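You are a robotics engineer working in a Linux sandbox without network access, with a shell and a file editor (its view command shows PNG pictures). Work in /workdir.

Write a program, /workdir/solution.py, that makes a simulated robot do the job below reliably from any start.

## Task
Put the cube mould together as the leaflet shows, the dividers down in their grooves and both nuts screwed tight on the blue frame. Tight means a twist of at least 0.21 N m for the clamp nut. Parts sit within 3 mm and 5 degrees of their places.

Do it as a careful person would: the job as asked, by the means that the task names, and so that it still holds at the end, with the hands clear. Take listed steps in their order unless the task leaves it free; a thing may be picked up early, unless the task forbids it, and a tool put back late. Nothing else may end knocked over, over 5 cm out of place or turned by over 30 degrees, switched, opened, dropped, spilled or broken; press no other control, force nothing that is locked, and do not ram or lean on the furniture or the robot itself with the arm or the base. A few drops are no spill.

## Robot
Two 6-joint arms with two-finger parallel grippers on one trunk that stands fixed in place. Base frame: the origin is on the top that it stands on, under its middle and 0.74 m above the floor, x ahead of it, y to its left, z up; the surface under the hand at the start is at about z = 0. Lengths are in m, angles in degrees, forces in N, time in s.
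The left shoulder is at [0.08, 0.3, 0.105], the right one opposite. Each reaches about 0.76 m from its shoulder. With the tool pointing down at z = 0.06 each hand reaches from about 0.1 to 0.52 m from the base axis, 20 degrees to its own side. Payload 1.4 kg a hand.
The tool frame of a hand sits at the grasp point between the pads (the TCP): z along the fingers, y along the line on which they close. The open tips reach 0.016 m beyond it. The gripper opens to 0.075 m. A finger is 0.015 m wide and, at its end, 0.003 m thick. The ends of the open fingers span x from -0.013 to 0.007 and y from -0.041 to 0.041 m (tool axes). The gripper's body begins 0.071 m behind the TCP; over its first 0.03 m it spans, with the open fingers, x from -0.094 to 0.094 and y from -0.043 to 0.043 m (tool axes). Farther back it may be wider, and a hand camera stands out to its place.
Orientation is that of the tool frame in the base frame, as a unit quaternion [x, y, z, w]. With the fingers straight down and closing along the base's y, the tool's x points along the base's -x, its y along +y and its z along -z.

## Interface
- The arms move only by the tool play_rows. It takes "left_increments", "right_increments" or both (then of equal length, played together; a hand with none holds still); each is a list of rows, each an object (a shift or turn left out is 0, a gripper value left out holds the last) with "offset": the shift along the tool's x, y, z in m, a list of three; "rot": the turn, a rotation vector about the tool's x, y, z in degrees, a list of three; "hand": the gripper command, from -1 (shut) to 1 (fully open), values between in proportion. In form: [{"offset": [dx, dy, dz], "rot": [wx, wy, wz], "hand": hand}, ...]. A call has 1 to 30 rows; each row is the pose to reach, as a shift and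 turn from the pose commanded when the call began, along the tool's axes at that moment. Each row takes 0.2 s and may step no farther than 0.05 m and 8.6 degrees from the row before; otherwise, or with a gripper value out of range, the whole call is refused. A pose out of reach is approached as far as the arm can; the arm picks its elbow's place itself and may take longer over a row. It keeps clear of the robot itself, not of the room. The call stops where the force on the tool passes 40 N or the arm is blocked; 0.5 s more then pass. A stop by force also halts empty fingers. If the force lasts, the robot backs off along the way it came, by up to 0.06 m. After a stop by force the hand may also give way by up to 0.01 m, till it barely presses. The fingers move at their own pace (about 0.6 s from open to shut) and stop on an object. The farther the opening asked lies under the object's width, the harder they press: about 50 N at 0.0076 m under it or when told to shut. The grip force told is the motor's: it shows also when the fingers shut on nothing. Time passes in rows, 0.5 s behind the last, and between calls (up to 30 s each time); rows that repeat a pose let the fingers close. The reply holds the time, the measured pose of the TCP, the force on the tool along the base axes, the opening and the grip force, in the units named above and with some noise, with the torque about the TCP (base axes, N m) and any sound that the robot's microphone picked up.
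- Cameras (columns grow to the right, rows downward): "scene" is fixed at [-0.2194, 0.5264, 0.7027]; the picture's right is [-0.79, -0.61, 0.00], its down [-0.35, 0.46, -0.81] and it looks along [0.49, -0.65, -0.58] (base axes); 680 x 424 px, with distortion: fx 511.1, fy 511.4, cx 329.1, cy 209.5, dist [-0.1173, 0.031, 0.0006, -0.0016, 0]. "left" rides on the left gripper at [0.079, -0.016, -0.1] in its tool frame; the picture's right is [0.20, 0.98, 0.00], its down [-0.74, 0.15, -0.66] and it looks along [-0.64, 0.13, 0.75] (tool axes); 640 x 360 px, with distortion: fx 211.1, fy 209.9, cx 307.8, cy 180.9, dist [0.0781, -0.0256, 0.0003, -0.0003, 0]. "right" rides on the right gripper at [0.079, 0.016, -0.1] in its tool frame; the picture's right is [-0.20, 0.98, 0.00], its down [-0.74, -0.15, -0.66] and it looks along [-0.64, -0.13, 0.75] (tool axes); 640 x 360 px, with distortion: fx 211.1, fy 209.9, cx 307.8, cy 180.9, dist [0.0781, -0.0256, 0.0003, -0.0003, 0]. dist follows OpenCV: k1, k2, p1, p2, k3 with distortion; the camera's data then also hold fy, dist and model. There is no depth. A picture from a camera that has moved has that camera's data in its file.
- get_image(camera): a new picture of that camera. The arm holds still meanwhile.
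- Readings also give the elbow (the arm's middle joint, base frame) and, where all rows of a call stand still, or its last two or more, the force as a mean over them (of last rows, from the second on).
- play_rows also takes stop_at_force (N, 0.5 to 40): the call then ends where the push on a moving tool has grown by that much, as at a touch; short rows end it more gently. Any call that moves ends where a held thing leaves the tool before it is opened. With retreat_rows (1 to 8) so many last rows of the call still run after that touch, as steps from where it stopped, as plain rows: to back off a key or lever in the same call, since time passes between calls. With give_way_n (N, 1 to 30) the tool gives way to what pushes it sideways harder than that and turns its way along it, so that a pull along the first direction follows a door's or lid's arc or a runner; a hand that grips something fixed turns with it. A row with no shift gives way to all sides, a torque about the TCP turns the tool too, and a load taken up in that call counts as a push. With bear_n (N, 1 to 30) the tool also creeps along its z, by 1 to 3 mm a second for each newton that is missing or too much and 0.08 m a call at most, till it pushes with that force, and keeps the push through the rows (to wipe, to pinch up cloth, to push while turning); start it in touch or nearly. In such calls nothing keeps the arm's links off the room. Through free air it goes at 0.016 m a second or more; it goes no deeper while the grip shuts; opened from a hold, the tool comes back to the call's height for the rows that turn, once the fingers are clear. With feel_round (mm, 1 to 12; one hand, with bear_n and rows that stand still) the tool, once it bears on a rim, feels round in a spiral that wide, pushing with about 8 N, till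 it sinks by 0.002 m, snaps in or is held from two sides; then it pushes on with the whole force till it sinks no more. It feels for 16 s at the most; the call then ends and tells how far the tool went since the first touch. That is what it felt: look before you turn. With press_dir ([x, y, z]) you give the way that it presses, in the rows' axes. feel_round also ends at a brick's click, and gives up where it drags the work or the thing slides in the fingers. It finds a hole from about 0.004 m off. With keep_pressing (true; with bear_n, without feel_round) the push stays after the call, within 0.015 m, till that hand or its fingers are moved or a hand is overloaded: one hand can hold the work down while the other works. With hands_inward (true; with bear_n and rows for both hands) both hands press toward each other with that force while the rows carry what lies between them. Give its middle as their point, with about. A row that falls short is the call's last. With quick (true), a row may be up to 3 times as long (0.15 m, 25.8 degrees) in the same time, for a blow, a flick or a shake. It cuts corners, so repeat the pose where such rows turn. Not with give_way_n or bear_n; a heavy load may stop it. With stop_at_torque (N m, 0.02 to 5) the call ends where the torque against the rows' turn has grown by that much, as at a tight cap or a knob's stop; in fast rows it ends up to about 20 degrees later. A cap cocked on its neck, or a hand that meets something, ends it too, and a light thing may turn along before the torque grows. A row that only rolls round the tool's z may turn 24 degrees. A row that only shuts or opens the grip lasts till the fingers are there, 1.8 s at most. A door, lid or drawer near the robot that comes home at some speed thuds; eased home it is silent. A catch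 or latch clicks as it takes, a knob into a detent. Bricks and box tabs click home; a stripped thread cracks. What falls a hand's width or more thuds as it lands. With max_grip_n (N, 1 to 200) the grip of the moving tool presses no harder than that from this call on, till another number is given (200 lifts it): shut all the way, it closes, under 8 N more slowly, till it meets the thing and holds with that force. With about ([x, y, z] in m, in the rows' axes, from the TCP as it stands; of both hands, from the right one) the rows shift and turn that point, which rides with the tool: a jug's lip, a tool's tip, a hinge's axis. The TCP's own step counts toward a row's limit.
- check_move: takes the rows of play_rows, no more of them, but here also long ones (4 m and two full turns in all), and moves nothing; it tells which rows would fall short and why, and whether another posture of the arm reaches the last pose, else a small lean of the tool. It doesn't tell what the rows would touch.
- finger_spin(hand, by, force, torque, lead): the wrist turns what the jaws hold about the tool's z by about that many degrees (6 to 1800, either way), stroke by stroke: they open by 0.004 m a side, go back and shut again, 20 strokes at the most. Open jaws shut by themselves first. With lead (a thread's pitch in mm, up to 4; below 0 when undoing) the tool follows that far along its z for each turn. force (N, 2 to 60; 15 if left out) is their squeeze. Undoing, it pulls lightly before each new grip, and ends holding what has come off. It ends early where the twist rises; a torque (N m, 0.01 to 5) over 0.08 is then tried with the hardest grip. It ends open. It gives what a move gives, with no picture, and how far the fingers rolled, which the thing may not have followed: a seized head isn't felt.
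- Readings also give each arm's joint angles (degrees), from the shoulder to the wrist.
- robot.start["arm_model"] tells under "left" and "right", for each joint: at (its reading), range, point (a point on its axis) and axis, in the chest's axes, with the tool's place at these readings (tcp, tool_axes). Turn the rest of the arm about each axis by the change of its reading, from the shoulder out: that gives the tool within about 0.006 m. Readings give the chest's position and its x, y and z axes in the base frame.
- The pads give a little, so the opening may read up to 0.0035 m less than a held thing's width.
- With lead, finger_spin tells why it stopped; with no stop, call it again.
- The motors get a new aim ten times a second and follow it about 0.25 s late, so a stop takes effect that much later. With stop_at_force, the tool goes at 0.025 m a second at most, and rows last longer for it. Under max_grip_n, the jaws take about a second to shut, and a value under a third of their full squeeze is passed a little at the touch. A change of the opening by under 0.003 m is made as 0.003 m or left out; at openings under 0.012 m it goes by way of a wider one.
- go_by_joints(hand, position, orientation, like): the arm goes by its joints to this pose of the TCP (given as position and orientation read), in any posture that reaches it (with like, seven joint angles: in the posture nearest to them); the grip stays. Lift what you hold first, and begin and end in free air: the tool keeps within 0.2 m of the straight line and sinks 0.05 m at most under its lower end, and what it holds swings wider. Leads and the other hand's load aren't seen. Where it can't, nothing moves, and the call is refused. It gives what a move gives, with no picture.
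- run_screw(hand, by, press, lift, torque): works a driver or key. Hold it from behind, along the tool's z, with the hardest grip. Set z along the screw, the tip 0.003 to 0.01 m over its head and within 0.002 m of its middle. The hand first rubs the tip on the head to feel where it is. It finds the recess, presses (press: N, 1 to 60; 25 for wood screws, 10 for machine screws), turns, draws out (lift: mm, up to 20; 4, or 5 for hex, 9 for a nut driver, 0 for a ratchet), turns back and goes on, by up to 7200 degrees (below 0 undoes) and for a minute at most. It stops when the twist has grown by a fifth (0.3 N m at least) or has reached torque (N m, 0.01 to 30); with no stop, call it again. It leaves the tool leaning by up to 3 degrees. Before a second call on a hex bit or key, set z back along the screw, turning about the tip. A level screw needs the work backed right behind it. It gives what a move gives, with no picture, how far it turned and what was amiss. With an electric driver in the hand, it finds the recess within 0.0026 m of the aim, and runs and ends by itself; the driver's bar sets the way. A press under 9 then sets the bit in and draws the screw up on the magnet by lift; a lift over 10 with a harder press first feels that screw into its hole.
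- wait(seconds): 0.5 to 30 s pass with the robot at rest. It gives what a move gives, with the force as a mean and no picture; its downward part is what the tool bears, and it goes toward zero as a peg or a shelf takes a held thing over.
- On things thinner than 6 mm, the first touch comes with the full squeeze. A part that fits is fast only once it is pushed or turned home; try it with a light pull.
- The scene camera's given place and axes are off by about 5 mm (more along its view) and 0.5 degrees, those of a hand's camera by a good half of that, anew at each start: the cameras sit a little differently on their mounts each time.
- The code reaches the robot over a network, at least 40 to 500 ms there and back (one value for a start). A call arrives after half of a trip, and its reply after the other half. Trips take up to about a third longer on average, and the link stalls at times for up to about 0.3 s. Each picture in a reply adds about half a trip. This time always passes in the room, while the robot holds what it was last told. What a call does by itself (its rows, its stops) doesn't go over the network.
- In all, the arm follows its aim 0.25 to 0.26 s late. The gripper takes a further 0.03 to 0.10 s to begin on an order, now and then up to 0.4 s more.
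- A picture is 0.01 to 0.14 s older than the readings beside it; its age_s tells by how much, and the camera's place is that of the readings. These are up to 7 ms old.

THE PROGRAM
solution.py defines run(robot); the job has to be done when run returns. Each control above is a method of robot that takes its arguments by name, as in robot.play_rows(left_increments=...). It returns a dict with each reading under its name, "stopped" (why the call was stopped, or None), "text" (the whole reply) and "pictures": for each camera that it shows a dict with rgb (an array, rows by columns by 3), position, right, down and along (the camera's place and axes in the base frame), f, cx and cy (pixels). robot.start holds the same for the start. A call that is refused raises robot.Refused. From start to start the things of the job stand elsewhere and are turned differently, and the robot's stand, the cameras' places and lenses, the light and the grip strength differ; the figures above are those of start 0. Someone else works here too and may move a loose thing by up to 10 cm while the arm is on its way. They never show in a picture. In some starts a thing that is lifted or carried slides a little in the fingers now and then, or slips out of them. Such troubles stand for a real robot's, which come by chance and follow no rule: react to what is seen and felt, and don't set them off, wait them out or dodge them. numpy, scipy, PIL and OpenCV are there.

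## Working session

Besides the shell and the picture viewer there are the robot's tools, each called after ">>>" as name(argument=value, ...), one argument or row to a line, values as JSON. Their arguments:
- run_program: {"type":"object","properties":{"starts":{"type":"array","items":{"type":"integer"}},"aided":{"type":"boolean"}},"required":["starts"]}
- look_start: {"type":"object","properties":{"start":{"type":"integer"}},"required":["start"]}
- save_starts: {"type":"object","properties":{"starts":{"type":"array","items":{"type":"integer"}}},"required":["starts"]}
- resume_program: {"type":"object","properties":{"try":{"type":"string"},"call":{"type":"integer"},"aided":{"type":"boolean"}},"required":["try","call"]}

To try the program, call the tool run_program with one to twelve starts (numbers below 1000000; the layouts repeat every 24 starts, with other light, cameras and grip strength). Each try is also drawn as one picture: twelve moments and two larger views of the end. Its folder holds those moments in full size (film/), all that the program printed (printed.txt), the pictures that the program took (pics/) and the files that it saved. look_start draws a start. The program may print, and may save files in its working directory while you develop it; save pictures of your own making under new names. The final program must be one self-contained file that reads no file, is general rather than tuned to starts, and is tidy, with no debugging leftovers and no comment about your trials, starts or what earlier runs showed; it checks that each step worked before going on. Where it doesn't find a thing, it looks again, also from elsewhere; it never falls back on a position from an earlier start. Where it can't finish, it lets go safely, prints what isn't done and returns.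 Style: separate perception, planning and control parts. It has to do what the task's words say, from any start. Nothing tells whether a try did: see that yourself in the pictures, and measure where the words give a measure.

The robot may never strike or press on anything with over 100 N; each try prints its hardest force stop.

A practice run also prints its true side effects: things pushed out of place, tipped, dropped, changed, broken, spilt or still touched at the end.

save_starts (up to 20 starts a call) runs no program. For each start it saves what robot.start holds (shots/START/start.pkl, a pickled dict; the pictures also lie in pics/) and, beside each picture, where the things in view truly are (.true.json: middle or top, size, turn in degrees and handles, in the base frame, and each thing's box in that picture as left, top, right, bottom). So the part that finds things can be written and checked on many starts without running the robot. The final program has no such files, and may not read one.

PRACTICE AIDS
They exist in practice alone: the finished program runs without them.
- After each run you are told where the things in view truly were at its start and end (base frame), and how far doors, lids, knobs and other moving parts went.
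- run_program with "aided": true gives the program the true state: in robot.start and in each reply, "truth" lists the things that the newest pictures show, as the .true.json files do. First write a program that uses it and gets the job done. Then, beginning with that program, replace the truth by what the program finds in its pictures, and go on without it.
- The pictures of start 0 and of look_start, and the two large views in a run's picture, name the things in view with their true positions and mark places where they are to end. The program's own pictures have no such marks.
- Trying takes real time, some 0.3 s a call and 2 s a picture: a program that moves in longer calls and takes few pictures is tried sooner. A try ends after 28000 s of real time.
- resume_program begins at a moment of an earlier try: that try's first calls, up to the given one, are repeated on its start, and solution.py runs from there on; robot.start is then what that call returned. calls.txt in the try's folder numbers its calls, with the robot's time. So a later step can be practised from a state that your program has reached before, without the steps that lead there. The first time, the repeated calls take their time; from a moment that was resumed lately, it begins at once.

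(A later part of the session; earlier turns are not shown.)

```bash
cd /workdir && cat src/c_perception.py src/d_search.py
```

```text
# ======================================================================================
# Perception: pictures
# ======================================================================================

def wood_colour(rgb):
    """The colour of the lit table top in a picture, or None if too little of it shows."""
    pixels = rgb[::4, ::4].reshape(-1, 3).astype(float) + 1
    green, blue = pixels[:, 1] / pixels[:, 0], pixels[:, 2] / pixels[:, 0]
    warm = (green > 0.68) & (green < 0.97) & (blue > 0.38) & (blue < 0.8) & (blue < 0.86 * green) & (pixels[:, 0] > 60)
    if warm.mean() < 0.04:
        return None
    pixels = pixels[warm]
    return np.median(pixels[pixels[:, 0] >= np.percentile(pixels[:, 0], 40)], axis=0)


class View:
    """One picture with its lens; the colours are counted against the wood of the table."""

    def __init__(self, camera, picture, wood, gap):
        self.camera, self.gap = camera, gap
        self.told = pose(np.array([picture["right"], picture["down"], picture["along"]]).T, picture["position"])
        self.told[:3, :3] = Rotation.from_matrix(self.told[:3, :3]).as_matrix()
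        self.focal = np.array([picture["f"], picture.get("fy", picture["f"])])
        self.centre = np.array([picture["cx"], picture["cy"]])
        self.lens = np.array(picture.get("dist", np.zeros(5)), float)
        self.colours = (picture["rgb"] / wood).astype(np.float32)
        grey = cv2.cvtColor(picture["rgb"], cv2.COLOR_RGB2GRAY).astype(np.float32)
        self.softened = self.colours + ((cv2.GaussianBlur(grey, (0, 0), SOFT) - grey)[..., None] / wood).astype(np.float32)
        self.size = np.array(self.colours.shape[1::-1])
        self.widest = 1.15 * np.sum((self.size / 2 / self.focal) ** 2)
        self.tints = {}

    def tint(self, name):
        if name not in self.tints:
            self.tints[name] = cv2.GaussianBlur((self.softened if name == "brass" else self.colours) @ np.float32(TINTS[name]), (0, 0), 0.6)
        return self.tints[name]

    def project(self, points):
        """Pixels of points given in the camera's frame; far outside the picture if they are not in view."""
        depth = np.maximum(points[:, 2], 1e-3)
        x, y = points[:, 0] / depth, points[:, 1] / depth
        square = x * x + y * y
        capped = np.minimum(square, self.widest)
        k1, k2, p1, p2, k3 = self.lens
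        gain = 1 + capped * (k1 + capped * (k2 + capped * k3))
        x, y = (x * gain + 2 * p1 * x * y + p2 * (capped + 2 * x * x),
                y * gain + 2 * p2 * x * y + p1 * (capped + 2 * y * y))
        pixels = np.c_[x, y] * self.focal + self.centre
        pixels[(points[:, 2] < 0.01) | (square > self.widest)] = -1e4
        return pixels

    def rays(self, pixels):
        """The directions in the camera's frame in which these pixels look."""
        flat = cv2.undistortPoints(((pixels - self.centre) / self.focal)[:, None], np.eye(3), self.lens)
        return np.c_[flat[:, 0], np.ones(len(pixels))]

    def contains(self, pixels, border=3):
        return ((pixels > border) & (pixels < self.size - 1 - border)).all(1)

    def find_edges(self, tint, pixels, normals, reach):
        """Where within reach along each normal the tint falls off most steeply, and by how much."""
        steps = np.arange(-reach.max() - 1, reach.max() + 1.25, 0.5)
        line = pixels[:, None] + normals[:, None] * steps[:, None]
        across = normals[:, None, ::-1] * (0.8, -0.8)
        profile = sum(cv2.remap(self.tint(tint), (line + side * across).astype(np.float32), None, cv2.INTER_CUBIC,
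                                borderMode=cv2.BORDER_REPLICATE) for side in (-1, 0, 1)) / 3
        fall = profile[:, :-2] - profile[:, 2:]
        before, here, after, steps = fall[:, :-2], fall[:, 1:-1], fall[:, 2:], steps[2:-2]
        nearness = 1 - 0.6 * (steps / reach[:, None]) ** 2
        merit = np.where((here >= before) & (here >= after) & (nearness >= 0.4), here * nearness, 0)
        best = np.arange(len(pixels)), merit.argmax(1)
        bend = np.minimum(before[best] - 2 * here[best] + after[best], -1e-6)
        offsets = steps[best[1]] + np.clip(0.25 * (before[best] - after[best]) / bend, -0.5, 0.5)
        return offsets, np.where(merit[best] > 0, here[best], 0)


# ======================================================================================
# Perception: the estimate of the arms' errors and of the things' poses
# ======================================================================================

def spread(shift, angle):
    """Standard deviations of a pose from millimetres and degrees, each one number or three."""
    return np.r_[np.broadcast_to(shift, 3) * MM, np.broadcast_to(angle, 3) * DEG]


def resting(shift, angle):
    return spread((shift, shift, 0.15), (0.05, 0.05, angle))


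ARM_ERRORS = {"foot": spread(5, (1, 1, 0.5)), "zero": np.array([1.5, 1.5, 1.5, 3, 3, 3]) * DEG,
              "play": np.array([0.2, 0.15, 0.15, 0.25, 0.25, 0.25]) * DEG, "mount": spread(2.5, 0.35)}
EDGE_NOISE = 0.3
SWELL = 0.3
SOFT = 1.3
EDGE_STRENGTH = 0.035
SEARCH_STEPS = (35, 22, 12, 7, 4, 2.5, 2)


class Thing:
    """A thing whose pose is kept relative to what carries it: the table (None), a hand or another thing."""

    def __init__(self, shape):
        self.shape = shape
        self.parent, self.local, self.pivot, self.lost = None, np.eye(4), np.zeros(3), True

    @property
    def root(self):
        """The thing that this one sits in, or else itself."""
        return self.parent.root if isinstance(self.parent, Thing) else self


class Match:
    """The edges of one thing as found in one picture."""

    def __init__(self, thing, edges, normals, found, strength):
        self.thing, self.edges, self.normals, self.found, self.strength = thing, edges, normals, found, strength
        self.misses = np.full(len(edges), np.inf)

    @property
    def agreeing(self):
        return (np.abs(self.misses) < 0.8) & (self.strength > EDGE_STRENGTH)

    @property
    def share(self):
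        return self.agreeing.mean() if len(self.edges) else 0.0


class World:
    """A Kalman filter over named blocks of errors: of the arms, the cameras and the things."""

    def __init__(self):
        self.slots, self.error, self.covariance = {}, np.zeros(0), np.zeros((0, 0))
        self.listed, self.joints, self.gaps, self.wood = [], {}, {}, {}
        self.fingers, self.floor = Thing(None), 0.0
        self.reset(self.fingers, spread(1, 1))
        self.reset("scene", spread((5, 5, 9), 0.5))
        for side, (name, sigma) in itertools.product(SIDES, ARM_ERRORS.items()):
            self.reset((side, name), sigma)
        for camera in SIDES + ("scene",):
            self.reset((camera, "fringe"), np.full(len(TINTS), 0.25))

    def reset(self, block, sigma):
        if block not in self.slots:
            self.slots[block] = np.arange(len(sigma)) + len(self.error)
            self.error = np.pad(self.error, (0, len(sigma)))
            self.covariance = np.pad(self.covariance, (0, len(sigma)))
        self.fade(block, 0.0, sigma)

    def fade(self, block, keep, sigma):
        """Keeps that share of what is known of a block and adds new uncertainty."""
        slots = self.slots[block]
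        self.error[slots] *= keep
        self.covariance[slots] *= np.reshape(keep, (-1, 1))
        self.covariance[:, slots] *= keep
        self.covariance[slots, slots] += sigma ** 2

    def loosen(self, block, sigma):
        self.fade(block, 1.0, sigma)

    def value(self, block):
        return self.error[self.slots[block]]

    @property
    def things(self):
        """The things whose places are known."""
        return [thing for thing in self.listed if not thing.root.lost]

    def family(self, thing):
        return [member for member in self.listed if member.root is thing]

    def add(self, shape):
        """Lists a thing that has yet to be found."""
        self.listed.append(Thing(shape))
        self.reset(self.listed[-1], spread(1, 1))
        return self.listed[-1]

    def put(self, thing, parent, local, sigma):
        """Notes anew where a thing is, relative to its parent."""
        thing.parent, thing.local, thing.lost = parent, local, False
        thing.pivot = np.zeros(3) if parent in SIDES else apply(local, thing.shape.solids.centre) * (1, 1, 0)
        thing.pivot[2] = 0 if parent in SIDES else apply(local, thing.shape.solids.corners)[:, 2].min()
        self.reset(thing, sigma)
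        return thing

    def snapshot(self):
        return self.error.copy(), self.covariance.copy(), [dict(vars(thing)) for thing in self.listed]

    def restore(self, snapshot):
        self.error, self.covariance = snapshot[0].copy(), snapshot[1].copy()
        for thing, state in zip(self.listed, snapshot[2]):
            vars(thing).update(state)

    def note_joints(self, side, joints):
        """The play of a joint is forgotten as the joint moves on."""
        travel = np.abs(joints - self.joints.get(side, joints))
        keep = np.exp(-np.minimum(travel / (4 * DEG), 0.25) - np.linalg.norm(travel) / (40 * DEG))
        self.fade((side, "play"), keep, ARM_ERRORS["play"] * np.sqrt(1 - keep ** 2))
        self.joints[side] = joints

    def view(self, camera, picture):
        wood = wood_colour(picture["rgb"])
        self.wood[camera] = self.wood.get(camera, np.array([180.0, 150.0, 105.0])) if wood is None else wood
        view = View(camera, picture, self.wood[camera], self.gaps.get(camera))
        if camera in SIDES:
            view.joints = arm_joints(camera, view.told @ inverse(MOUNT[camera]))
            self.note_joints(camera, view.joints)
        return view

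    def true_frames(self, side, joints):
        """Where the arm's joints and tool really are when the motors read these angles."""
        foot = nudge(self.value((side, "foot")), FOOT[side])
        angles = joints + self.value((side, "zero")) + self.value((side, "play"))
        return [foot @ frame for frame in arm_frames(side, angles)]

    def joints_for(self, side, tool):
        """The motor angles that really bring the tool to this pose, or None."""
        angles = arm_joints(side, inverse(nudge(self.value((side, "foot")), FOOT[side])) @ tool)
        return None if angles is None else angles - self.value((side, "zero")) - self.value((side, "play"))

    def pose(self, item):
        """The pose of a tool (by its side) or a thing."""
        return self.locate(item)[0]

    def local_pose(self, thing):
        return nudge(self.value(thing), thing.pivot) @ thing.local

    def locate(self, item):
        """The pose of a tool or a thing, and its twist per unit of each error."""
        if item is None:
            return np.eye(4), np.zeros((6, len(self.error)))
        if item in SIDES:
            slope = np.zeros((6, len(self.error)))
            *frames, tool = self.true_frames(item, self.joints[item])
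            axes = np.array([frame[:3, :3] @ axis for frame, axis in zip(frames, JOINT_AXES)])
            screws = np.c_[np.cross([frame[:3, 3] for frame in frames], axes), axes].T
            slope[:, self.slots[item, "zero"]] = slope[:, self.slots[item, "play"]] = screws
            slope[:, self.slots[item, "foot"]] = twists(np.eye(3), FOOT[item])
            return tool, slope
        parent, slope = self.locate(item.parent)
        slope[:, self.slots[item]] = twists(parent[:3, :3], apply(parent, item.pivot + self.value(item)[:3]))
        return parent @ self.local_pose(item), slope

    def doubt(self, thing, side):
        """The standard deviation of a thing's place as an arm has it, in the worst direction."""
        frame, slope = self.locate(thing)
        slope = slope - self.locate(side)[1]
        slope[:, self.slots[side, "play"]] = 0
        slope = slope[:3] + np.cross(slope[3:].T, frame[:3, 3]).T
        return np.sqrt(np.linalg.eigvalsh(slope @ self.covariance @ slope.T)[-1])

    def locate_camera(self, view):
        if view.camera in SIDES:
            tool, slope = self.locate(view.camera)
            block, told = (view.camera, "mount"), tool @ MOUNT[view.camera]
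        else:
            block, told, slope = "scene", view.told, np.zeros((6, len(self.error)))
        camera = told @ nudge(self.value(block))
        slope[:, self.slots[block]] = twists(camera[:3, :3], camera[:3, 3])
        return camera, slope

    def hidden(self, view, eye, points, ignored=(), margin=1.2 * MM):
        """Which points are hidden from the eye by the robot or by a known thing."""
        blockers = [(thing.shape.solids, self.pose(thing), margin) for thing in self.things if thing not in ignored]
        blockers += [(solids, np.eye(4), margin + 5 * MM) for solids in (TRUNK, *PEDESTALS.values())]
        hidden = np.zeros(len(points), bool)
        for side in SIDES:
            frames = self.true_frames(side, self.joints[side])
            if side == view.camera:
                blockers += [(FINGER, frames[-1] @ finger, margin + 0.6 * MM) for finger in finger_poses(view.gap)]
                blockers += [(PALM, frames[-1], margin + 2 * MM)]
            rows = link_balls(frames)[:UPPER_ARM_BALLS] if side == view.camera else arm_balls(frames)
            hidden |= balls_hide(rows + (0, 0, 0, margin + 6 * MM), points, eye[:3, 3])
        sights = unit(points - eye[:3, 3])
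        for solids, frame, margin in blockers:
            towards = apply(frame, solids.centre) - eye[:3, 3]
            near = (np.linalg.norm(np.cross(sights, towards), axis=1) < solids.radius + 2 * margin) & ~hidden
            if near.any():
                local = inverse(frame)
                hidden[near] = solids.hide(apply(local, points[near]), apply(local, eye[:3, 3]), margin)
        return hidden

    def visible_edges(self, view, thing):
        """The edge samples of a thing that should show in the picture, thinned to the picture's grain."""
        camera, frame = self.locate_camera(view)[0], self.pose(thing)
        edges, eye = thing.shape.edges, apply(inverse(frame), camera[:3, 3])
        sight = unit(eye - edges[:, :3])
        face, flank = (sight * edges[:, 6:9]).sum(1), (sight * edges[:, 9:12]).sum(1)
        edges = edges[np.choose(edges[:, 13].astype(int), [face * flank < 0, face > 0.12, True])]
        pixels = view.project(apply(inverse(camera) @ frame, edges[:, :3]))
        _, first = np.unique((pixels // 2) @ (1, 4096) + edges[:, 12] / 8, return_index=True)
        edges = edges[first[view.contains(pixels[first])]]
        if thing is self.fingers:
            return edges
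        edges = edges[~thing.shape.solids.hide(edges[:, :3], eye, -0.4 * MM)]
        in_front = edges[:, :3] + 3 * MM * unit(eye - edges[:, :3])
        return edges[~self.hidden(view, camera, apply(frame, in_front), [thing])]

    def linearise(self, view, thing, edges, normals=None):
        """Expected pixels of edge samples, their outward normals, and how they move with the errors."""
        (camera, camera_slope), (frame, thing_slope) = self.locate_camera(view), self.locate(thing)
        relative = inverse(camera) @ frame
        points = apply(relative, edges[:, :3])
        pixels = view.project(points)
        rates = np.stack([view.project(points + axis * 1e-5) - pixels for axis in np.eye(3)], axis=2) / 1e-5
        if normals is None:
            def seen(directions):
                return np.einsum("nij,nj->ni", rates, directions @ relative[:3, :3].T)
            normals = unit(seen(edges[:, 3:6]))[:, ::-1] * (1, -1)
            outward = edges[:, 9:12] + edges[:, 6:9] * (edges[:, 13:14] == OUTLINE)
            normals *= np.where((seen(outward) * normals).sum(1) < 0, -1, 1)[:, None]
        pull = np.einsum("ni,nij->nj", normals, rates) @ camera[:3, :3].T
        slope = np.c_[pull, np.cross(apply(frame, edges[:, :3]), pull)] @ (thing_slope - camera_slope)
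        fringe = self.slots[view.camera, "fringe"][edges[:, 12].astype(int)]
        slope[np.arange(len(edges)), fringe] = 1
        return pixels + normals * self.error[fringe, None], normals, slope

    def observe_fingers(self, view):
        """Finds out how the camera sits on its hand from the open fingers in its picture."""
        self.fingers.shape = fingers_shape(view.gap)
        self.observe(view, [self.put(self.fingers, view.camera, np.eye(4), spread(0.15, 0.1))])

    def match(self, view, thing, limit):
        edges = self.visible_edges(view, thing)
        pixels, normals, slope = self.linearise(view, thing, edges)
        reach = np.clip(3 * np.sqrt(((slope @ self.covariance) * slope).sum(1)) + 1, 2, limit)
        offsets, strength = np.zeros((2, len(edges)))
        for tint in np.unique(edges[:, 12]).astype(int):
            chosen = edges[:, 12] == tint
            offsets[chosen], strength[chosen] = view.find_edges(TINT_NAMES[tint], pixels[chosen], normals[chosen],
                                                                reach[chosen])
        return Match(thing, edges, normals, pixels + normals * offsets[:, None], strength)

    def observe(self, view, things, widest=12):
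        """Fits the things' edges to a picture, from coarse to fine, and updates the whole estimate."""
        prior, information = self.error.copy(), np.linalg.inv(self.covariance)
        for limit in [limit for limit in SEARCH_STEPS if limit <= widest]:
            matches = [self.match(view, thing, limit) for thing in things]
            for tolerance in (limit / 2, limit / 4, max(limit / 8, 0.4)):
                normal, gradient = information.copy(), information @ (prior - self.error)
                for match in matches:
                    pixels, _, slope = self.linearise(view, match.thing, match.edges, match.normals)
                    match.misses = ((match.found - pixels) * match.normals).sum(1)
                    weights = np.clip(match.strength / EDGE_STRENGTH - 0.7, 0, 2) / 2
                    weights *= (1 + (match.misses / tolerance / 1.5) ** 2) ** -2
                    weights /= (1 + weights.sum() / 80) * max(EDGE_NOISE, limit / 10) ** 2
                    common = weights / (weights.sum() + SWELL ** -2)
                    normal += slope.T @ ((slope - common @ slope) * weights[:, None])
                    gradient += slope.T @ ((match.misses - common @ match.misses) * weights)
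                self.error = self.error + np.linalg.solve(normal, gradient)
        self.covariance = np.linalg.inv(normal)
        self.covariance = (self.covariance + self.covariance.T) / 2
        return matches


# ======================================================================================
# Perception: finding things on the table
# ======================================================================================

CELL = 4 * MM
WOOD, DARK, LIGHT, BLUE, BRASS = 1, 2, 4, 8, 16
COLOURS = {BASE: DARK, FRAME: BLUE, HOLDER: DARK, WALL: LIGHT, NUT: DARK, DIVIDER: BRASS}
TABLE_X, TABLE_Y = np.arange(-0.24, 1.0, CELL), np.arange(-0.92, 0.88, CELL)
GOOD_SCORE = 0.45
TWO_WAYS = (WALL, BASE, HOLDER)


def lattice(xs, ys):
    return np.stack(np.meshgrid(xs, ys, indexing="ij"), axis=-1).reshape(-1, 2)


def some(points, count):
    return points[np.random.default_rng(0).permutation(len(points))[:count]]


PATCHES = np.array([middle + lattice(*[np.linspace(-0.08, 0.08, 5)] * 2)
                    for middle in lattice(np.arange(0.06, 0.75, 0.11), np.arange(-0.66, 0.67, 0.11))
                    if min(np.linalg.norm(middle - FOOT[side][:2]) for side in SIDES) < 0.68])


class Probes:
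    """Points (x, y) at which certain colours should show.

    They lie at a height. Probes beside a thing face outward, and lie on the table where they face the eye.
    """

    def __init__(self, points, height, colours, outward=None):
        self.points, self.height, self.colours, self.outward = points, height, colours, outward


class Pattern:
    """How a thing that rests in a certain way looks: probes on it, and probes on the bare table round it."""

    def __init__(self, rest, yaws, on, around):
        self.rest, self.yaws, self.parts = rest, np.array(yaws) * DEG, (on, around)


@functools.cache
def resting_pattern(shape, rolled=(0, 0), load_colours=0):
    """The pattern of a thing that lies turned by these degrees about x and y, with others on it."""
    rotation = turn(np.array([*rolled, 0]) * DEG)
    rest = pose(rotation, -rotation @ shape.solids.centre * (1, 1, 0) - Z * (shape.solids.corners @ rotation[2]).min())
    bodies = sorted((apply(rest, body) for body in shape.solids.bodies), key=lambda body: -body[:, 2].max())
    corners = np.vstack(bodies)
    low, high = corners.min(0) - 0.014, corners.max(0) + 0.014
    points = lattice(np.arange(low[0], high[0], 2 * MM), np.arange(low[1], high[1], 2 * MM))
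    (outside, tops, edge_tops, facing) = np.full(len(points), np.inf), *np.zeros((3, len(points)))
    for body in bodies:
        sides = ConvexHull(body[:, :2]).equations
        distances = points @ sides[:, :2].T + sides[:, 2]
        distance, top = distances.max(1), round(body[:, 2].max(), 3)
        tops[(distance < max(-4.5 * MM, 0.6 * distance.min())) & (outside > 0)] = top
        nearer = distance < outside - 1e-6
        edge_tops[nearer] = top
        facing[nearer] = (np.arctan2(sides[:, 1], sides[:, 0]) / (45 * DEG)).round()[distances.argmax(1)][nearer] % 8
        outside = np.minimum(outside, distance)
    inner, ring = some(np.flatnonzero(tops), 60), some(np.flatnonzero((outside > 5 * MM) & (outside < 12 * MM)), 60)
    on = [Probes(points[inner[tops[inner] == top]], top, COLOURS[shape] | load_colours) for top in set(tops[inner])]
    around = [Probes(points[ring[(edge_tops[ring] == top) & (facing[ring] == way)]], top, WOOD | load_colours,
                     way * 45 * DEG) for top, way in set(zip(edge_tops[ring], facing[ring]))]
    return Pattern(rest, [0] if shape is NUT and not any(rolled) else range(0, 180, 3), on, around)


@functools.cache
def leaflet_pattern():
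    def row(xs, up, colours):
        points = apply(BOARD, [(x, up, 0) for x in xs])
        return Probes(points[:, :2], points[0, 2], colours)
    across, picture = np.linspace(-0.2, 0.2, 11), np.linspace(0.07, 0.185, 10)
    paper = [row(across, 0.01, LIGHT), row(across[[0, 1, 2, 3, 5, 6, 10]], 0.128, LIGHT), row(across[6:], 0.275, LIGHT)]
    ink = [row(picture, 0.042, DARK | BLUE), row(picture, 0.08, DARK | BLUE),
           row(np.linspace(-0.06, 0.03, 8), 0.07, DARK | BLUE), row(np.linspace(-0.175, -0.115, 5), 0.185, DARK)]
    return Pattern(np.eye(4), range(0, 360, 3), paper + ink, [Probes(lattice(across, (-0.108, -0.118)), 0.0, WOOD)])


class Overview:
    """A picture laid out over the table, without the parts that the robot and the known things hide."""

    def __init__(self, world, view):
        self.view, self.eye, self.maps = view, world.locate_camera(view)[0], {}
        colours = cv2.GaussianBlur(view.colours, (0, 0), 0.6)
        light = colours.mean(2)
        cool = (colours[..., 2] - colours[..., 0]) / (light + 0.05)
        self.kinds = np.select([cool > 0.8, cool < -0.3, light < 0.36, cool < 0.18, light < 0.7],
                               [BLUE, BRASS, DARK, WOOD, DARK], LIGHT)
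        pixels = lattice(np.arange(1, view.size[0], 3.0), np.arange(1, view.size[1], 3.0))
        rays = view.rays(pixels) @ self.eye[:3, :3].T
        points = self.eye[:3, 3] + rays * self.eye[2, 3] / np.maximum(-rays[:, 2:], 0.05)
        clear = ~world.hidden(view, self.eye, points, margin=3 * MM) & (-unit(rays)[:, 2] > 0.25)
        clear = clear.reshape(len(np.unique(pixels[:, 0])), -1).T
        self.clear = cv2.resize(clear.astype(np.float32), tuple(view.size))

    def sample(self, image, cells, height=0.0):
        """What an image holds at these cells (rows, columns, x and y) of a level plane."""
        points = np.c_[cells.reshape(-1, 2), np.full(cells.size // 2, height)]
        pixels = self.view.project(apply(inverse(self.eye), points)).astype(np.float32)
        return cv2.remap(image, pixels.reshape(cells.shape), None, cv2.INTER_LINEAR)

    def shows(self, patches):
        """Which patches of the table show almost whole, and from near enough."""
        if not len(patches):
            return np.zeros(0, bool)
        near = np.linalg.norm(patches.mean(1) - self.eye[:2, 3], axis=1) < 0.0022 * self.view.focal[0]
        return near & (self.sample(self.clear, patches).mean(1) > 0.85)

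    def evidence(self, height, colours, outward=None):
        """A map of the table: 1 where these colours show, negative where others do, and 0 where nothing does."""
        key = height, colours, outward
        if key not in self.maps and outward is None:
            image = np.where(self.kinds & colours, 1, -1.5).astype(np.float32) * self.clear
            self.maps[key] = self.sample(image, lattice(TABLE_X, TABLE_Y).reshape(len(TABLE_X), -1, 2), height)
        elif key not in self.maps:
            x, y = np.cos(outward * DEG), np.sin(outward * DEG)
            beyond = (TABLE_X[:, None] - self.eye[0, 3]) * x + (TABLE_Y - self.eye[1, 3]) * y > 0
            self.maps[key] = np.where(beyond, self.evidence(height, colours), self.evidence(0.0, colours))
        return self.maps[key]

    def places(self, pattern, count=3):
        """The scores and the poses at which a pattern fits best."""
        border = int(max(np.hypot(*probes.points.T).max() for part in pattern.parts for probes in part) / CELL) + 2
        rows, columns = len(TABLE_X) - 2 * border, len(TABLE_Y) - 2 * border
        best, yaws = np.zeros((2, rows, columns), np.float32)
        for yaw in pattern.yaws:
            score = np.ones_like(best)
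            for part in pattern.parts:
                total = np.zeros_like(best)
                for probes in part:
                    outward = None if probes.outward is None else round((probes.outward + yaw) / DEG / 15) % 24 * 15
                    evidence = self.evidence(probes.height, probes.colours, outward)
                    for row, column in (probes.points @ turn(Z * yaw)[:2, :2].T / CELL).round().astype(int) + border:
                        total += evidence[row:row + rows, column:column + columns]
                score *= np.maximum(total, 0) / sum(len(probes.points) for probes in part)
            yaws[score > best] = yaw
            best = np.maximum(best, score)
        for _ in range(count):
            row, column = np.unravel_index(best.argmax(), best.shape)
            if best[row, column] < GOOD_SCORE ** 2:
                break
            yield (np.sqrt(best[row, column]),
                   flat_pose(TABLE_X[row + border], TABLE_Y[column + border], yaws[row, column]) @ pattern.rest)
            best[max(row - 3, 0):row + 4, max(column - 3, 0):column + 4] = 0


def pattern_of(world, thing):
    if thing.shape is LEAFLET:
        return leaflet_pattern()
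    return resting_pattern(thing.shape, (0, 0), sum({COLOURS[member.shape] for member in world.family(thing)[1:]}))


def agreement(matches):
    """The share of the expected edges that show; it counts for less where few are expected."""
    return sum(match.agreeing.sum() for match in matches) / max(15, sum(len(match.edges) for match in matches))


def refuted(matches):
    """Whether a picture speaks against the poses of these things."""
    return sum(len(match.edges) for match in matches) >= 10 and agreement(matches) < 0.5


def well_seen(world, view, thing):
    """Whether a picture shows most of a thing, from near."""
    eye, points = world.locate_camera(view)[0], apply(world.pose(thing), some(thing.shape.edges[:, :3], 60))
    shown = view.contains(view.project(apply(inverse(eye), points))) & ~world.hidden(view, eye, points, world.family(thing))
    sight = eye[:3, 3] - points.mean(0)
    if thing.shape is LEAFLET:
        return shown.mean() > 0.7
    return shown.mean() > 0.85 and np.linalg.norm(sight) < 0.36 and unit(sight)[2] > 0.6


def spot(world, view, thing, guess=None):
    """Looks for a thing on the table in one picture, also near a guessed pose. Tells whether it was found."""
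    thing.lost = True
    overview, before = Overview(world, view), world.snapshot()
    places = [(score, place, 0.0) for score, place in overview.places(pattern_of(world, thing))]
    if guess is not None:
        period = DEG if thing.shape is NUT else 2 * np.pi if thing.shape is LEAFLET else np.pi
        places = [(score, spun(place, period * round((yaw_of(guess) - yaw_of(place)) / period)), bonus)
                  for score, place, bonus in places] + [(0.72, guess, 0.04)]
    best, chosen = 0.0, before
    for (score, place, bonus), half_turns in itertools.product(places, range(1 + (thing.shape in TWO_WAYS))):
        world.put(thing, None, spun(place, np.pi * half_turns), resting(40, 0.1 if thing.shape is NUT else 15))
        pixel = np.linalg.norm(overview.eye[:3, 3] - place[:3, 3]) / view.focal[0]
        share = agreement(world.observe(view, world.family(thing), np.clip(0.014 / pixel, 7, 22)))
        merit = share + bonus + 0.1 * score - 0.02 * half_turns
        if score * share > 0.45 and merit > best:
            best, chosen = merit, world.snapshot()
        world.restore(before)
    world.restore(chosen)
    return not thing.lost
```

```bash
cd /workdir && cat src/e_planning.py src/f_arm.py
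```

```text
# ======================================================================================
# Planning: free space and routes
# ======================================================================================

LIMIT_ROOM = 2.5 * DEG
FAR = 0.04
TRAVEL_ROOM = 0.014
SELF_ROOM = 0.006


class Space:
    """What one arm, with a given opening and its load, has to keep clear of."""

    def __init__(self, world, side, gap, ignored=()):
        self.world, self.side = world, side
        things = [thing for thing in world.things if thing not in ignored]
        self.hand = np.vstack([hand_balls(side, gap)] + [moved_balls(world.local_pose(thing), thing.shape.balls)
                                                         for thing in things if thing.parent == side])
        obstacles = [(thing.shape.solids, world.pose(thing), np.clip(1.5 * world.doubt(thing.root, side) - 5 * MM, 0, 0.03))
                     for thing in things if thing.parent != side]
        obstacles += [(solids, np.eye(4), SELF_ROOM) for solids in (TRUNK, *PEDESTALS.values())]
        self.obstacles = [(solids, inverse(frame), margin) for solids, frame, margin in obstacles]
        self.lows = np.array([apply(frame, solids.corners).min(0) - FAR - margin for solids, frame, margin in obstacles])
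        self.highs = np.array([apply(frame, solids.corners).max(0) + FAR + margin for solids, frame, margin in obstacles])
        other = other_side(side)
        self.other_arm = arm_balls(world.true_frames(other, world.joints[other]))

    def clearance(self, joints, travelling=True):
        """The least distance of the arm from anything, up to FAR. At work it may come close to the table."""
        frames = self.world.true_frames(self.side, joints)
        hand, links = moved_balls(frames[-1], self.hand), link_balls(frames)
        least = min(FAR, (hand[:, 2] - hand[:, 3]).min() - (self.world.floor if travelling else -TRAVEL_ROOM))
        for rows in (hand, links):
            low, high = (rows[:, :3] - rows[:, 3:]).min(0), (rows[:, :3] + rows[:, 3:]).max(0)
            for index in np.flatnonzero(((low < self.highs) & (high > self.lows)).all(1)):
                solids, local, margin = self.obstacles[index]
                if rows is hand or solids is not PEDESTALS[self.side]:
                    least = solids.clearance(moved_balls(local, rows), least + margin) - margin
        least = min(least, ball_gap(hand, links[:UPPER_ARM_BALLS]) - SELF_ROOM)
        if travelling:
            least = min(least, ball_gap(np.vstack([hand[::4], links]), self.other_arm) - 0.02)
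        return least

    def passable(self, start, end, rooms):
        """Whether the straight way in joint space is free; the room asked for may be less at its ends."""
        length = travel_length(start, end)
        count = int(length / 0.012) + 2
        for index in sorted(range(1, count), key=lambda index: -(index & -index)):
            share = index / count
            wanted = min(TRAVEL_ROOM, rooms[0] + 0.08 * share * length, rooms[1] + 0.08 * (1 - share) * length)
            if self.clearance(start + share * (end - start)) < wanted:
                return False
        return True

    def route(self, start, goal):
        """Joint angles to pass through from start to goal, or None. Two trees of free ways grow till they meet."""
        trees = [[([end], self.clearance(end) - 1.5 * MM)] for end in (start, goal)]
        if self.passable(start, goal, [tree[0][1] for tree in trees]):
            return [goal]
        for via in self.detours(start, goal):
            room = self.clearance(via)
            if room < TRAVEL_ROOM + 2 * MM:
                continue
            ways = []
            for tree in trees:
                nearest = tree[:1] + sorted(tree[1:], key=lambda branch: travel_length(branch[0][-1], via))[:2]
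                way = next((way + [via] for way, last in nearest if self.passable(way[-1], via, (last, room))), None)
                if way:
                    tree.append((way, room))
                    ways.append(way)
            if len(ways) == 2:
                return ways[0][1:] + ways[1][-2::-1]
        return None

    def detours(self, start, goal):
        """Postures above and nearer than the two ends, the shortest detours first, and then folded ones."""
        random = np.random.default_rng(0)
        vias = []
        for share in random.choice([0.0, 0.5, 1.0], 400):
            tool = arm_frames(self.side, start + share * (goal - start))[-1]
            outward = unit((tool[:3, 3] - FOOT[self.side]) * (1, 1, 0))
            size = random.uniform(0.1, 1)
            shift = Z * random.uniform(0.03, 0.16) - outward * random.uniform(0, 0.16) + random.normal(0, 0.025, 3)
            lean = np.cross(outward, Z) * random.uniform(-0.1, 0.6) + Z * random.normal(0, 0.4)
            via = arm_joints(self.side, pose(turn(lean * size ** 2) @ tool[:3, :3], tool[:3, 3] + shift * size))
            if joint_room(via) > LIMIT_ROOM:
                vias.append(via)
        vias.sort(key=lambda via: travel_length(start, via) + travel_length(via, goal))
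        folded = [np.r_[swing, parked(self.side)[1:5], roll] for swing in np.linspace(start[0], goal[0], 5)
                  for roll in (start[5], goal[5], 0)]
        return vias[:50] + folded + vias[50:]


def travel_length(start, end):
    """About how far the farthest part of the arm moves between two postures."""
    return np.linalg.norm((end - start) * (0.45, 0.4, 0.35, 0.25, 0.18, 0.14))


def folded(side, swing, lean=5 * DEG):
    """A posture with the hand high up and close to the arm's foot."""
    outward = turn(Z * swing)
    return arm_joints(side, pose(outward @ turn(-Y * lean) @ DOWN, FOOT[side] + outward @ (0.2, 0, 0.185)))


def parked(side):
    """The posture in which an arm waits, turned away from the work."""
    return folded(side, np.sign(FOOT[side][1]) * 75 * DEG)


# ======================================================================================
# Planning: where to look from
# ======================================================================================

def viewpoints(world, side, points, distances, random):
    """Free postures from which the hand's camera sees the points, the most telling and nearest first."""
    middle, rated = points.mean(0), []
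    swing = np.arctan2(*(middle - FOOT[side])[1::-1])
    mount = MOUNT[side]
    blockers = [(PALM, np.eye(4))] + [(FINGER, finger) for finger in finger_poses(world.gaps[side])]
    blockers += [(thing.shape.solids, world.local_pose(thing)) for thing in world.things if thing.parent == side]
    for _ in range(700):
        lean, yaw, roll = random.uniform((-10, -25, -115), (55, 25, 115)) * DEG
        rotation = turn(Z * swing) @ turn(-Y * lean) @ turn(X * yaw) @ turn(Z * roll) @ DOWN
        sight = mount[:3, :3] @ unit(np.array([random.uniform(-0.5, 0.5), random.uniform(-0.55, -0.3), 1]))
        distance = random.uniform(*distances)
        tool = pose(rotation, middle - rotation @ (mount[:3, 3] + sight * distance))
        joints = world.joints_for(side, tool)
        if joint_room(joints) < LIMIT_ROOM or tool[2, 3] < TIP + world.floor + 0.02:
            continue
        local = apply(inverse(tool), points)
        seen = apply(inverse(mount), local)
        shown = (np.abs(seen[:, :2]) < seen[:, 2:] * (1.3, 0.76)).all(1)
        for solids, frame in blockers:
            shown &= ~solids.hide(apply(inverse(frame), local), apply(inverse(frame), mount[:3, 3]), 3 * MM)
        steepness = -(rotation @ sight)[2]
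        rated.append((0.5 * travel_length(world.joints[side], joints) + distance - shown.mean() - 0.8 * steepness, joints))
    space = Space(world, side, world.gaps[side])
    return (joints for _, joints in sorted(rated, key=lambda entry: entry[0]) if space.clearance(joints) >= 0.02)


def nearest_side(position):
    return min(SIDES, key=lambda side: np.linalg.norm(position - FOOT[side]))


# ======================================================================================
# Planning: grasps and transfers
# ======================================================================================

class Grasp:
    """An arm's tool pose in the frame of a thing."""

    def __init__(self, side, tool, cost=0.0):
        self.side, self.tool, self.cost = side, tool, cost


def tool_at(spot, yaw, lean, lowest=1.5 * MM):
    """The tool pose that has a spot between the pads, raised so that the fingers stay above the lowest level."""
    rotation = turn(Z * yaw * DEG) @ turn(Y * lean * DEG) @ DOWN
    tool = pose(rotation, spot + rotation[:, 0] * 3 * MM)
    return raised(tool, max(0.0, lowest - apply(tool, FINGER.corners)[:, 2].min()))


class Handling:
    """How a kind of thing is gripped: where on it, across which width, and how wide the fingers open.

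    The thing is the same again when it is turned about z by the symmetry (in degrees).
    """

    def __init__(self, shape, spots, yaws, leans, symmetry, width, opening, release):
        self.width, self.opening, self.release = width, opening, release
        self.turns = [flat_pose(0, 0, yaw * DEG) for yaw in range(0, 360, symmetry)]
        tools = [(tool_at(spot, yaw, lean), cost + (lean / 20) ** 2)
                 for (*spot, cost), yaw, lean in itertools.product(spots, yaws, leans)]
        self.grasps = [Grasp(side, tool, cost) for tool, cost in sorted(tools, key=lambda entry: entry[1]) for side in SIDES
                       if shape.solids.clearance(moved_balls(tool, WRIST_BALLS), FAR) > 4 * MM]


LEANS = sorted(range(-54, 55, 6), key=abs)
HANDLING = {
    WALL: Handling(WALL, [(x * MM, 0, 0.037, abs(x) / 10) for x in (0, 15, -15, 30, -30, 55, -55)], (0, 180), LEANS, 360,
                   WALL_WIDTH, 0.042, 0.028),
    DIVIDER: Handling(DIVIDER, [(0, 0, 0.048, 0)], [90], LEANS[:11], 180, DIVIDER_THICK, 0.022, 0.014),
    FRAME: Handling(FRAME, [(0, 0.033, 0, 0)], (0, 180), LEANS[:15], 180, 0.016, 0.04, 0.026),
    NUT: Handling(NUT, [(0, 0, 0.02, 0)], [0], LEANS, 20, 2 * NUT_RADIUS, 0.052, 0.042),
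}
LIFT = 0.042


def reach_cost(world, side, tools):
    """Grows as these tool poses come near the ends of the arm's reach; infinite beyond."""
    room = np.inf
    for tool in tools:
        room = min(room, joint_room(world.joints_for(side, tool)))
        if room < 1.5 * DEG:
            return np.inf
    return 2 * max(0.0, 1 - room / (12 * DEG)) ** 3


def crowding_cost(space, tools):
    """Grows as the arm comes near other things at these tool poses; infinite where it would touch them."""
    least = min(space.clearance(space.world.joints_for(space.side, tool), travelling=False) for tool in tools)
    return np.inf if least < 0.5 * MM else 4 * max(0.0, 1 - least / 0.008) ** 3


class Station:
    """A pose at which a thing is taken up or set down, relative to a parent, and the height to come from."""

    def __init__(self, planner, parent, local, gap, rise=LIFT):
        self.planner, self.parent, self.local, self.gap, self.rise = planner, parent, local, gap, rise
        self.frame = planner.world.pose(parent) @ local
        self.options, self.rating = functools.cache(self.options), functools.cache(self.rating)

    def tools(self, grasp, variant, shares):
        return [raised(self.frame @ variant @ grasp.tool, share * self.rise) for share in shares]

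    def options(self, grasp):
        """The reach costs of a grasp for the thing's equal turns that are in reach, the least first."""
        costs = [(reach_cost(self.planner.world, grasp.side, self.tools(grasp, variant, (1, 0))), variant)
                 for variant in self.planner.handling.turns]
        return sorted((entry for entry in costs if entry[0] < np.inf), key=lambda entry: entry[0])

    def bound(self, grasp):
        return self.options(grasp)[0][0] if self.options(grasp) else np.inf

    def rating(self, grasp):
        """The whole cost of a grasp here, and the turn of the thing that goes with it."""
        best = np.inf, None
        for cost, variant in self.options(grasp):
            if cost < best[0]:
                cost += crowding_cost(self.planner.space(grasp.side, self.gap), self.tools(grasp, variant, (0, 0.5, 1)))
                best = min(best, (cost, variant), key=lambda entry: entry[0])
        return best


class Transfer:
    """One arm's way of taking a thing from a station (None if it is in the hand) to another."""

    def __init__(self, thing, grasp, start, goal):
        self.thing, self.grasp, self.goal = thing, grasp, goal
        start_cost, self.start_turn = start.rating(grasp) if start else (0.0, None)
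        goal_cost, self.goal_turn = goal.rating(grasp) if start_cost < np.inf else (np.inf, None)
        self.cost = grasp.cost + start_cost + goal_cost


def some_of(grasps):
    return list(itertools.islice(grasps, 16))


class Planner:
    """Plans how one thing gets to a goal, directly or by way of a free spot on the table."""

    def __init__(self, world, thing):
        self.world, self.thing, self.handling = world, thing, HANDLING[thing.shape]
        self.space = functools.cache(lambda side, gap: Space(world, side, gap, [thing]))
        if thing.parent in SIDES:
            self.start, self.grasps = None, [Grasp(thing.parent, inverse(world.local_pose(thing)))]
        else:
            self.start = Station(self, thing.parent, world.local_pose(thing), self.handling.opening)
            self.grasps = self.handling.grasps

    def station(self, parent, local, rise=LIFT):
        return Station(self, parent, local, self.handling.release, rise)

    def between(self, grasps, start, goals):
        """The cheapest transfer from the start to one of the goals, or None."""
        best, least = None, np.inf
        for grasp, goal in itertools.product(grasps, goals):
            if grasp.cost < least and grasp.cost + goal.bound(grasp) + (start.bound(grasp) if start else 0) < least:
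                transfer = Transfer(self.thing, grasp, start, goal)
                if transfer.cost < least:
                    best, least = transfer, transfer.cost
        return best

    def direct(self, goals):
        return self.between(self.grasps, self.start, goals)

    def staged(self, goals, table, most=np.inf):
        """The first of two transfers that cost less than the most, or None; table is a free region of the top."""
        onward = some_of(grasp for grasp in self.handling.grasps if any(goal.rating(grasp)[0] < np.inf for goal in goals))
        grasps = some_of(grasp for grasp in self.grasps if not self.start or self.start.rating(grasp)[0] < np.inf)
        best, found = None, 0
        for frame in self.free_spots(table) if onward and grasps else []:
            first = self.between(grasps, self.start, [self.station(None, frame)])
            second = first and self.between(onward, Station(self, None, frame, self.handling.opening), goals)
            if second and first.cost + second.cost < most:
                best, most = first, first.cost + second.cost
            found += bool(second)
            if found >= 25:
                break
        return best

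    def free_spots(self, table):
        """Poses on the table with room round them, in a mixed order."""
        random, shape = np.random.default_rng(0), self.thing.shape
        obstacles = self.space(SIDES[0], self.handling.opening).obstacles
        low, high = table.low[:2], table.high[:2]
        for x, y, yaw in random.uniform((*low, -np.pi), (*high, np.pi), (4000, 3)):
            frame = flat_pose(x, y, yaw)
            if min(np.hypot(*(frame[:2, 3] - FOOT[side][:2])) for side in SIDES) > 0.45:
                continue
            if table.distance(apply(frame, shape.solids.corners)).max() > 0.02:
                continue
            if all(solids.clearance(moved_balls(local @ frame, shape.balls), FAR) > 0.022 for solids, local, _ in obstacles):
                yield frame


def plan_next(world, things, parent, places, table):
    """The transfer to begin with, to get the things to the places, and its place (None for the table)."""
    planners = [Planner(world, thing) for thing in things]
    goals = [[planner.station(parent, place.local, place.approach) for place in places] for planner in planners]
    direct = [[planner.direct([goal]) for goal in row] for planner, row in zip(planners, goals)]
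    costs = np.array([[min(transfer.cost, 8.0) if transfer else 8.0 for transfer in row] for row in direct])
    for row, column in sorted(zip(*linear_sum_assignment(costs)), key=lambda pair: costs[pair]):
        transfer = direct[row][column]
        if costs[row, column] > 2.5 and (things[row].shape is not DIVIDER or not transfer):
            staging = planners[row].staged(goals[row], table, transfer.cost - 1.5 if transfer else np.inf)
            if staging:
                return staging, None
        if transfer:
            return transfer, places[column]
    return None, None


def plan_strokes(world, nut, seat, step):
    """The arm that can turn a nut farthest in one stroke, and its tool poses in the frame of the nut's seat."""
    best, count = (0.0, None, []), round(2 * np.pi / step)
    spaces = {side: Space(world, side, HANDLING[NUT].release, [nut]) for side in SIDES}
    for lean, side in itertools.product(LEANS, SIDES):
        if 1 - abs(lean) / 60 < best[0]:
            break
        tools = [flat_pose(0, 0, -index * step) @ tool_at(Z * 0.02, 0, lean, 4 * MM) for index in range(count)]
        free = [reach_cost(world, side, [seat @ tool]) < 0.8 and crowding_cost(spaces[side], [seat @ tool]) < 2
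                for tool in tools]
        for first in (index for index in range(count) if free[index] and not free[index - 1]):
            length = next(length for length in range(count) if not free[(first + length) % count])
            stroke = [tools[(first + index) % count] for index in range(length)]
            merit = min(length * step / (230 * DEG), 1) * (1 - abs(lean) / 60)
            if merit > best[0] and length >= 6 and stroke_entry(world, side, seat, stroke) is not None:
                best = merit, side, stroke
    return best[1:]


def stroke_entry(world, side, seat, stroke):
    """The index of the first tool pose of a stroke that the hand can come down to from above, or None."""
    space = Space(world, side, HANDLING[NUT].release)
    for index, tool in enumerate(stroke):
        hover = raised(seat @ tool, 0.03)
        if reach_cost(world, side, [hover]) < np.inf and crowding_cost(space, [hover]) < 0.5:
            return index
    return None
# ======================================================================================
# Control: one arm
# ======================================================================================

ROW_SHIFT, ROW_TURN, MOST_ROWS = 0.04, 8 * DEG, 30
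SIDEWAYS = np.array([1, 1, 0, 0, 0, 1])


class Trouble(Exception):
    """A step did not go as planned."""


class NoRoute(Trouble):
    """An arm has no free way to where it should go."""


class Failure(Exception):
    """The job cannot be finished."""


class Arm:
    """Moves one arm. It keeps the pose last commanded (the aim), which has to lead the soft arm by its sag."""

    def __init__(self, robot, world, side):
        self.robot, self.world, self.side = robot, world, side
        self.skew, self.sag = np.zeros(6), np.zeros(6)
        self.note(robot.start)
        self.aim = self.measured

    def note(self, reply):
        self.measured = pose(Rotation.from_quat(reply[f"{self.side}_orientation"]).as_matrix(),
                             reply[f"{self.side}_position"])
        self.force = np.array(reply[f"{self.side}_ft_force"])
        self.moment = np.array(reply[f"{self.side}_moment"])
        self.world.gaps[self.side] = reply[f"{self.side}_finger_gap"]
        self.world.note_joints(self.side, arm_joints(self.side, self.measured) + self.skew)

    @property
    def gap(self):
        return self.world.gaps[self.side]

    @property
    def joints(self):
        return self.world.joints[self.side]

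    @property
    def tool(self):
        """Where the tool really is."""
        return self.world.pose(self.side)

    @property
    def load(self):
        """The thing in the hand, or None."""
        return next((thing for thing in self.world.things if thing.parent == self.side), None)

    @property
    def load_gone(self):
        return self.load is not None and self.gap < HANDLING[self.load.shape].width - 4 * MM

    def tool_for(self, frame):
        """The tool pose that has the thing in the hand at this pose."""
        return frame @ inverse(self.world.local_pose(self.load))

    def look(self):
        view = self.world.view(self.side, self.robot.get_image(camera=self.side)["pictures"][self.side])
        self.skew = view.joints - arm_joints(self.side, self.measured)
        return view

    def play(self, aims, opening=None, **options):
        """Goes through the aims, one to a row, with rows in between where a step is too long."""
        aims = [aim for start, end in itertools.pairwise([self.aim] + aims) for aim in line(start, end, ROW_SHIFT)]
        grip = {} if opening is None else {"hand": float(np.clip(2 * opening / FULL_GAP - 1, -1, 1))}
        for first in range(0, len(aims), MOST_ROWS):
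            batch = aims[first:first + MOST_ROWS]
            steps = [inverse(self.aim) @ aim for aim in batch]
            rows = [{"offset": step[:3, 3].tolist(), "rot": (turn_of(step) / DEG).tolist(), **grip} for step in steps]
            reply = self.robot.play_rows(**{f"{self.side}_increments": rows}, **options)
            self.note(reply)
            self.aim = batch[-1]
            if reply["stopped"] or "out of reach" in reply["text"]:
                self.aim = self.measured
                raise Trouble(f"the {self.side} arm was stopped: {reply['stopped'] or 'out of reach'}")
            if self.load_gone:
                raise Trouble(f"the {self.load.shape.name} is no longer in the hand")

    def grip(self, opening, **options):
        self.play([self.aim] * 4, opening, **options)

    def aim_at(self, joints):
        return displaced(arm_frames(self.side, joints - self.skew)[-1], self.sag)

    def aim_for(self, tool):
        """The aim that brings the tool really to this pose."""
        joints = self.world.joints_for(self.side, tool)
        if joint_room(joints) < 0.5 * DEG:
            raise Trouble(f"the {self.side} arm cannot reach there")
        return self.aim_at(joints)

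    def follow(self, route, opening=None):
        """Goes through postures, straight in joint space, easing into each."""
        aims, start = [self.aim], self.joints
        for end in route:
            count = int(travel_length(start, end) / 0.004) + 2
            fine = [self.aim_at(joints) for joints in np.linspace(start, end, count)]
            for index, (here, ahead) in enumerate(itertools.pairwise(fine)):
                shift, angle = separation(aims[-1], ahead)
                easing = min(1.0, (0.25 if end is route[-1] else 0.45) + 0.05 * (count - index))
                if shift > ROW_SHIFT * easing or angle > ROW_TURN * easing:
                    aims.append(here)
            aims.append(fine[-1])
            start = end
        self.play(aims[1:] + aims[-1:], opening)

    def travel(self, postures, opening=None):
        """Goes to the first of some postures to which there is a free route."""
        self.get_clear()
        space = Space(self.world, self.side, max(self.gap, opening or 0))
        for joints in itertools.islice(postures, 4):
            route = joint_room(joints) > 0 and space.route(self.joints, joints)
            if route:
                return self.follow(route, opening)
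        raise NoRoute(f"the {self.side} arm has no free route")

    def rise(self, height):
        """Goes straight up, as far as it can."""
        tools = [raised(self.tool, share * height) for share in np.arange(1, 0, -0.125)]
        self.trace([tool for tool in tools if joint_room(self.world.joints_for(self.side, tool)) > DEG][:1])

    def get_clear(self):
        """Goes straight up until neither the hand nor its load is close to anything, if that helps."""
        space = Space(self.world, self.side, self.gap)
        for height in np.arange(0, 0.09, 0.01):
            joints = self.world.joints_for(self.side, raised(self.tool, height))
            if joint_room(joints) > DEG and space.clearance(joints) > 5 * MM:
                if height:
                    self.rise(height + 0.004)
                return

    def trace(self, tools, step=0.01, opening=None, **options):
        """Takes the tool straight through these true poses."""
        aims = [self.aim] + [self.aim_for(tool) for tool in tools]
        aims = [aim for start, end in itertools.pairwise(aims) for aim in line(start, end, step)]
        self.play(aims + (aims[-1:] or [self.aim]), opening, **options)

    def allow_for_miss(self, tool, gain=0.8):
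        """Takes the tool's miss of this pose into the sag."""
        self.sag += gain * offset(tool, self.tool)

    def settle(self, tools, tolerance=1.2 * MM, tries=3, step=0.01):
        """Goes through poses in free air and corrects the aim until the tool is really at the last."""
        self.trace(tools, step)
        for _ in range(tries):
            shift, angle = separation(self.tool, tools[-1])
            if shift + 0.03 * angle < tolerance:
                break
            self.allow_for_miss(tools[-1])
            self.trace(tools[-1:])

    def relax(self):
        """Stops pushing or carrying: the aim goes to where the arm is."""
        self.sag = np.zeros(6)
        self.play(line(self.aim, self.measured, 0.006))


def line(start, end, step):
    """Poses along the straight way between two poses, without the first."""
    shift, angle = separation(start, end)
    count = int(max(shift / step, angle / min(ROW_TURN, step * 5))) + 1
    return [blend(start, end, (index + 1) / count) for index in range(count)]
```

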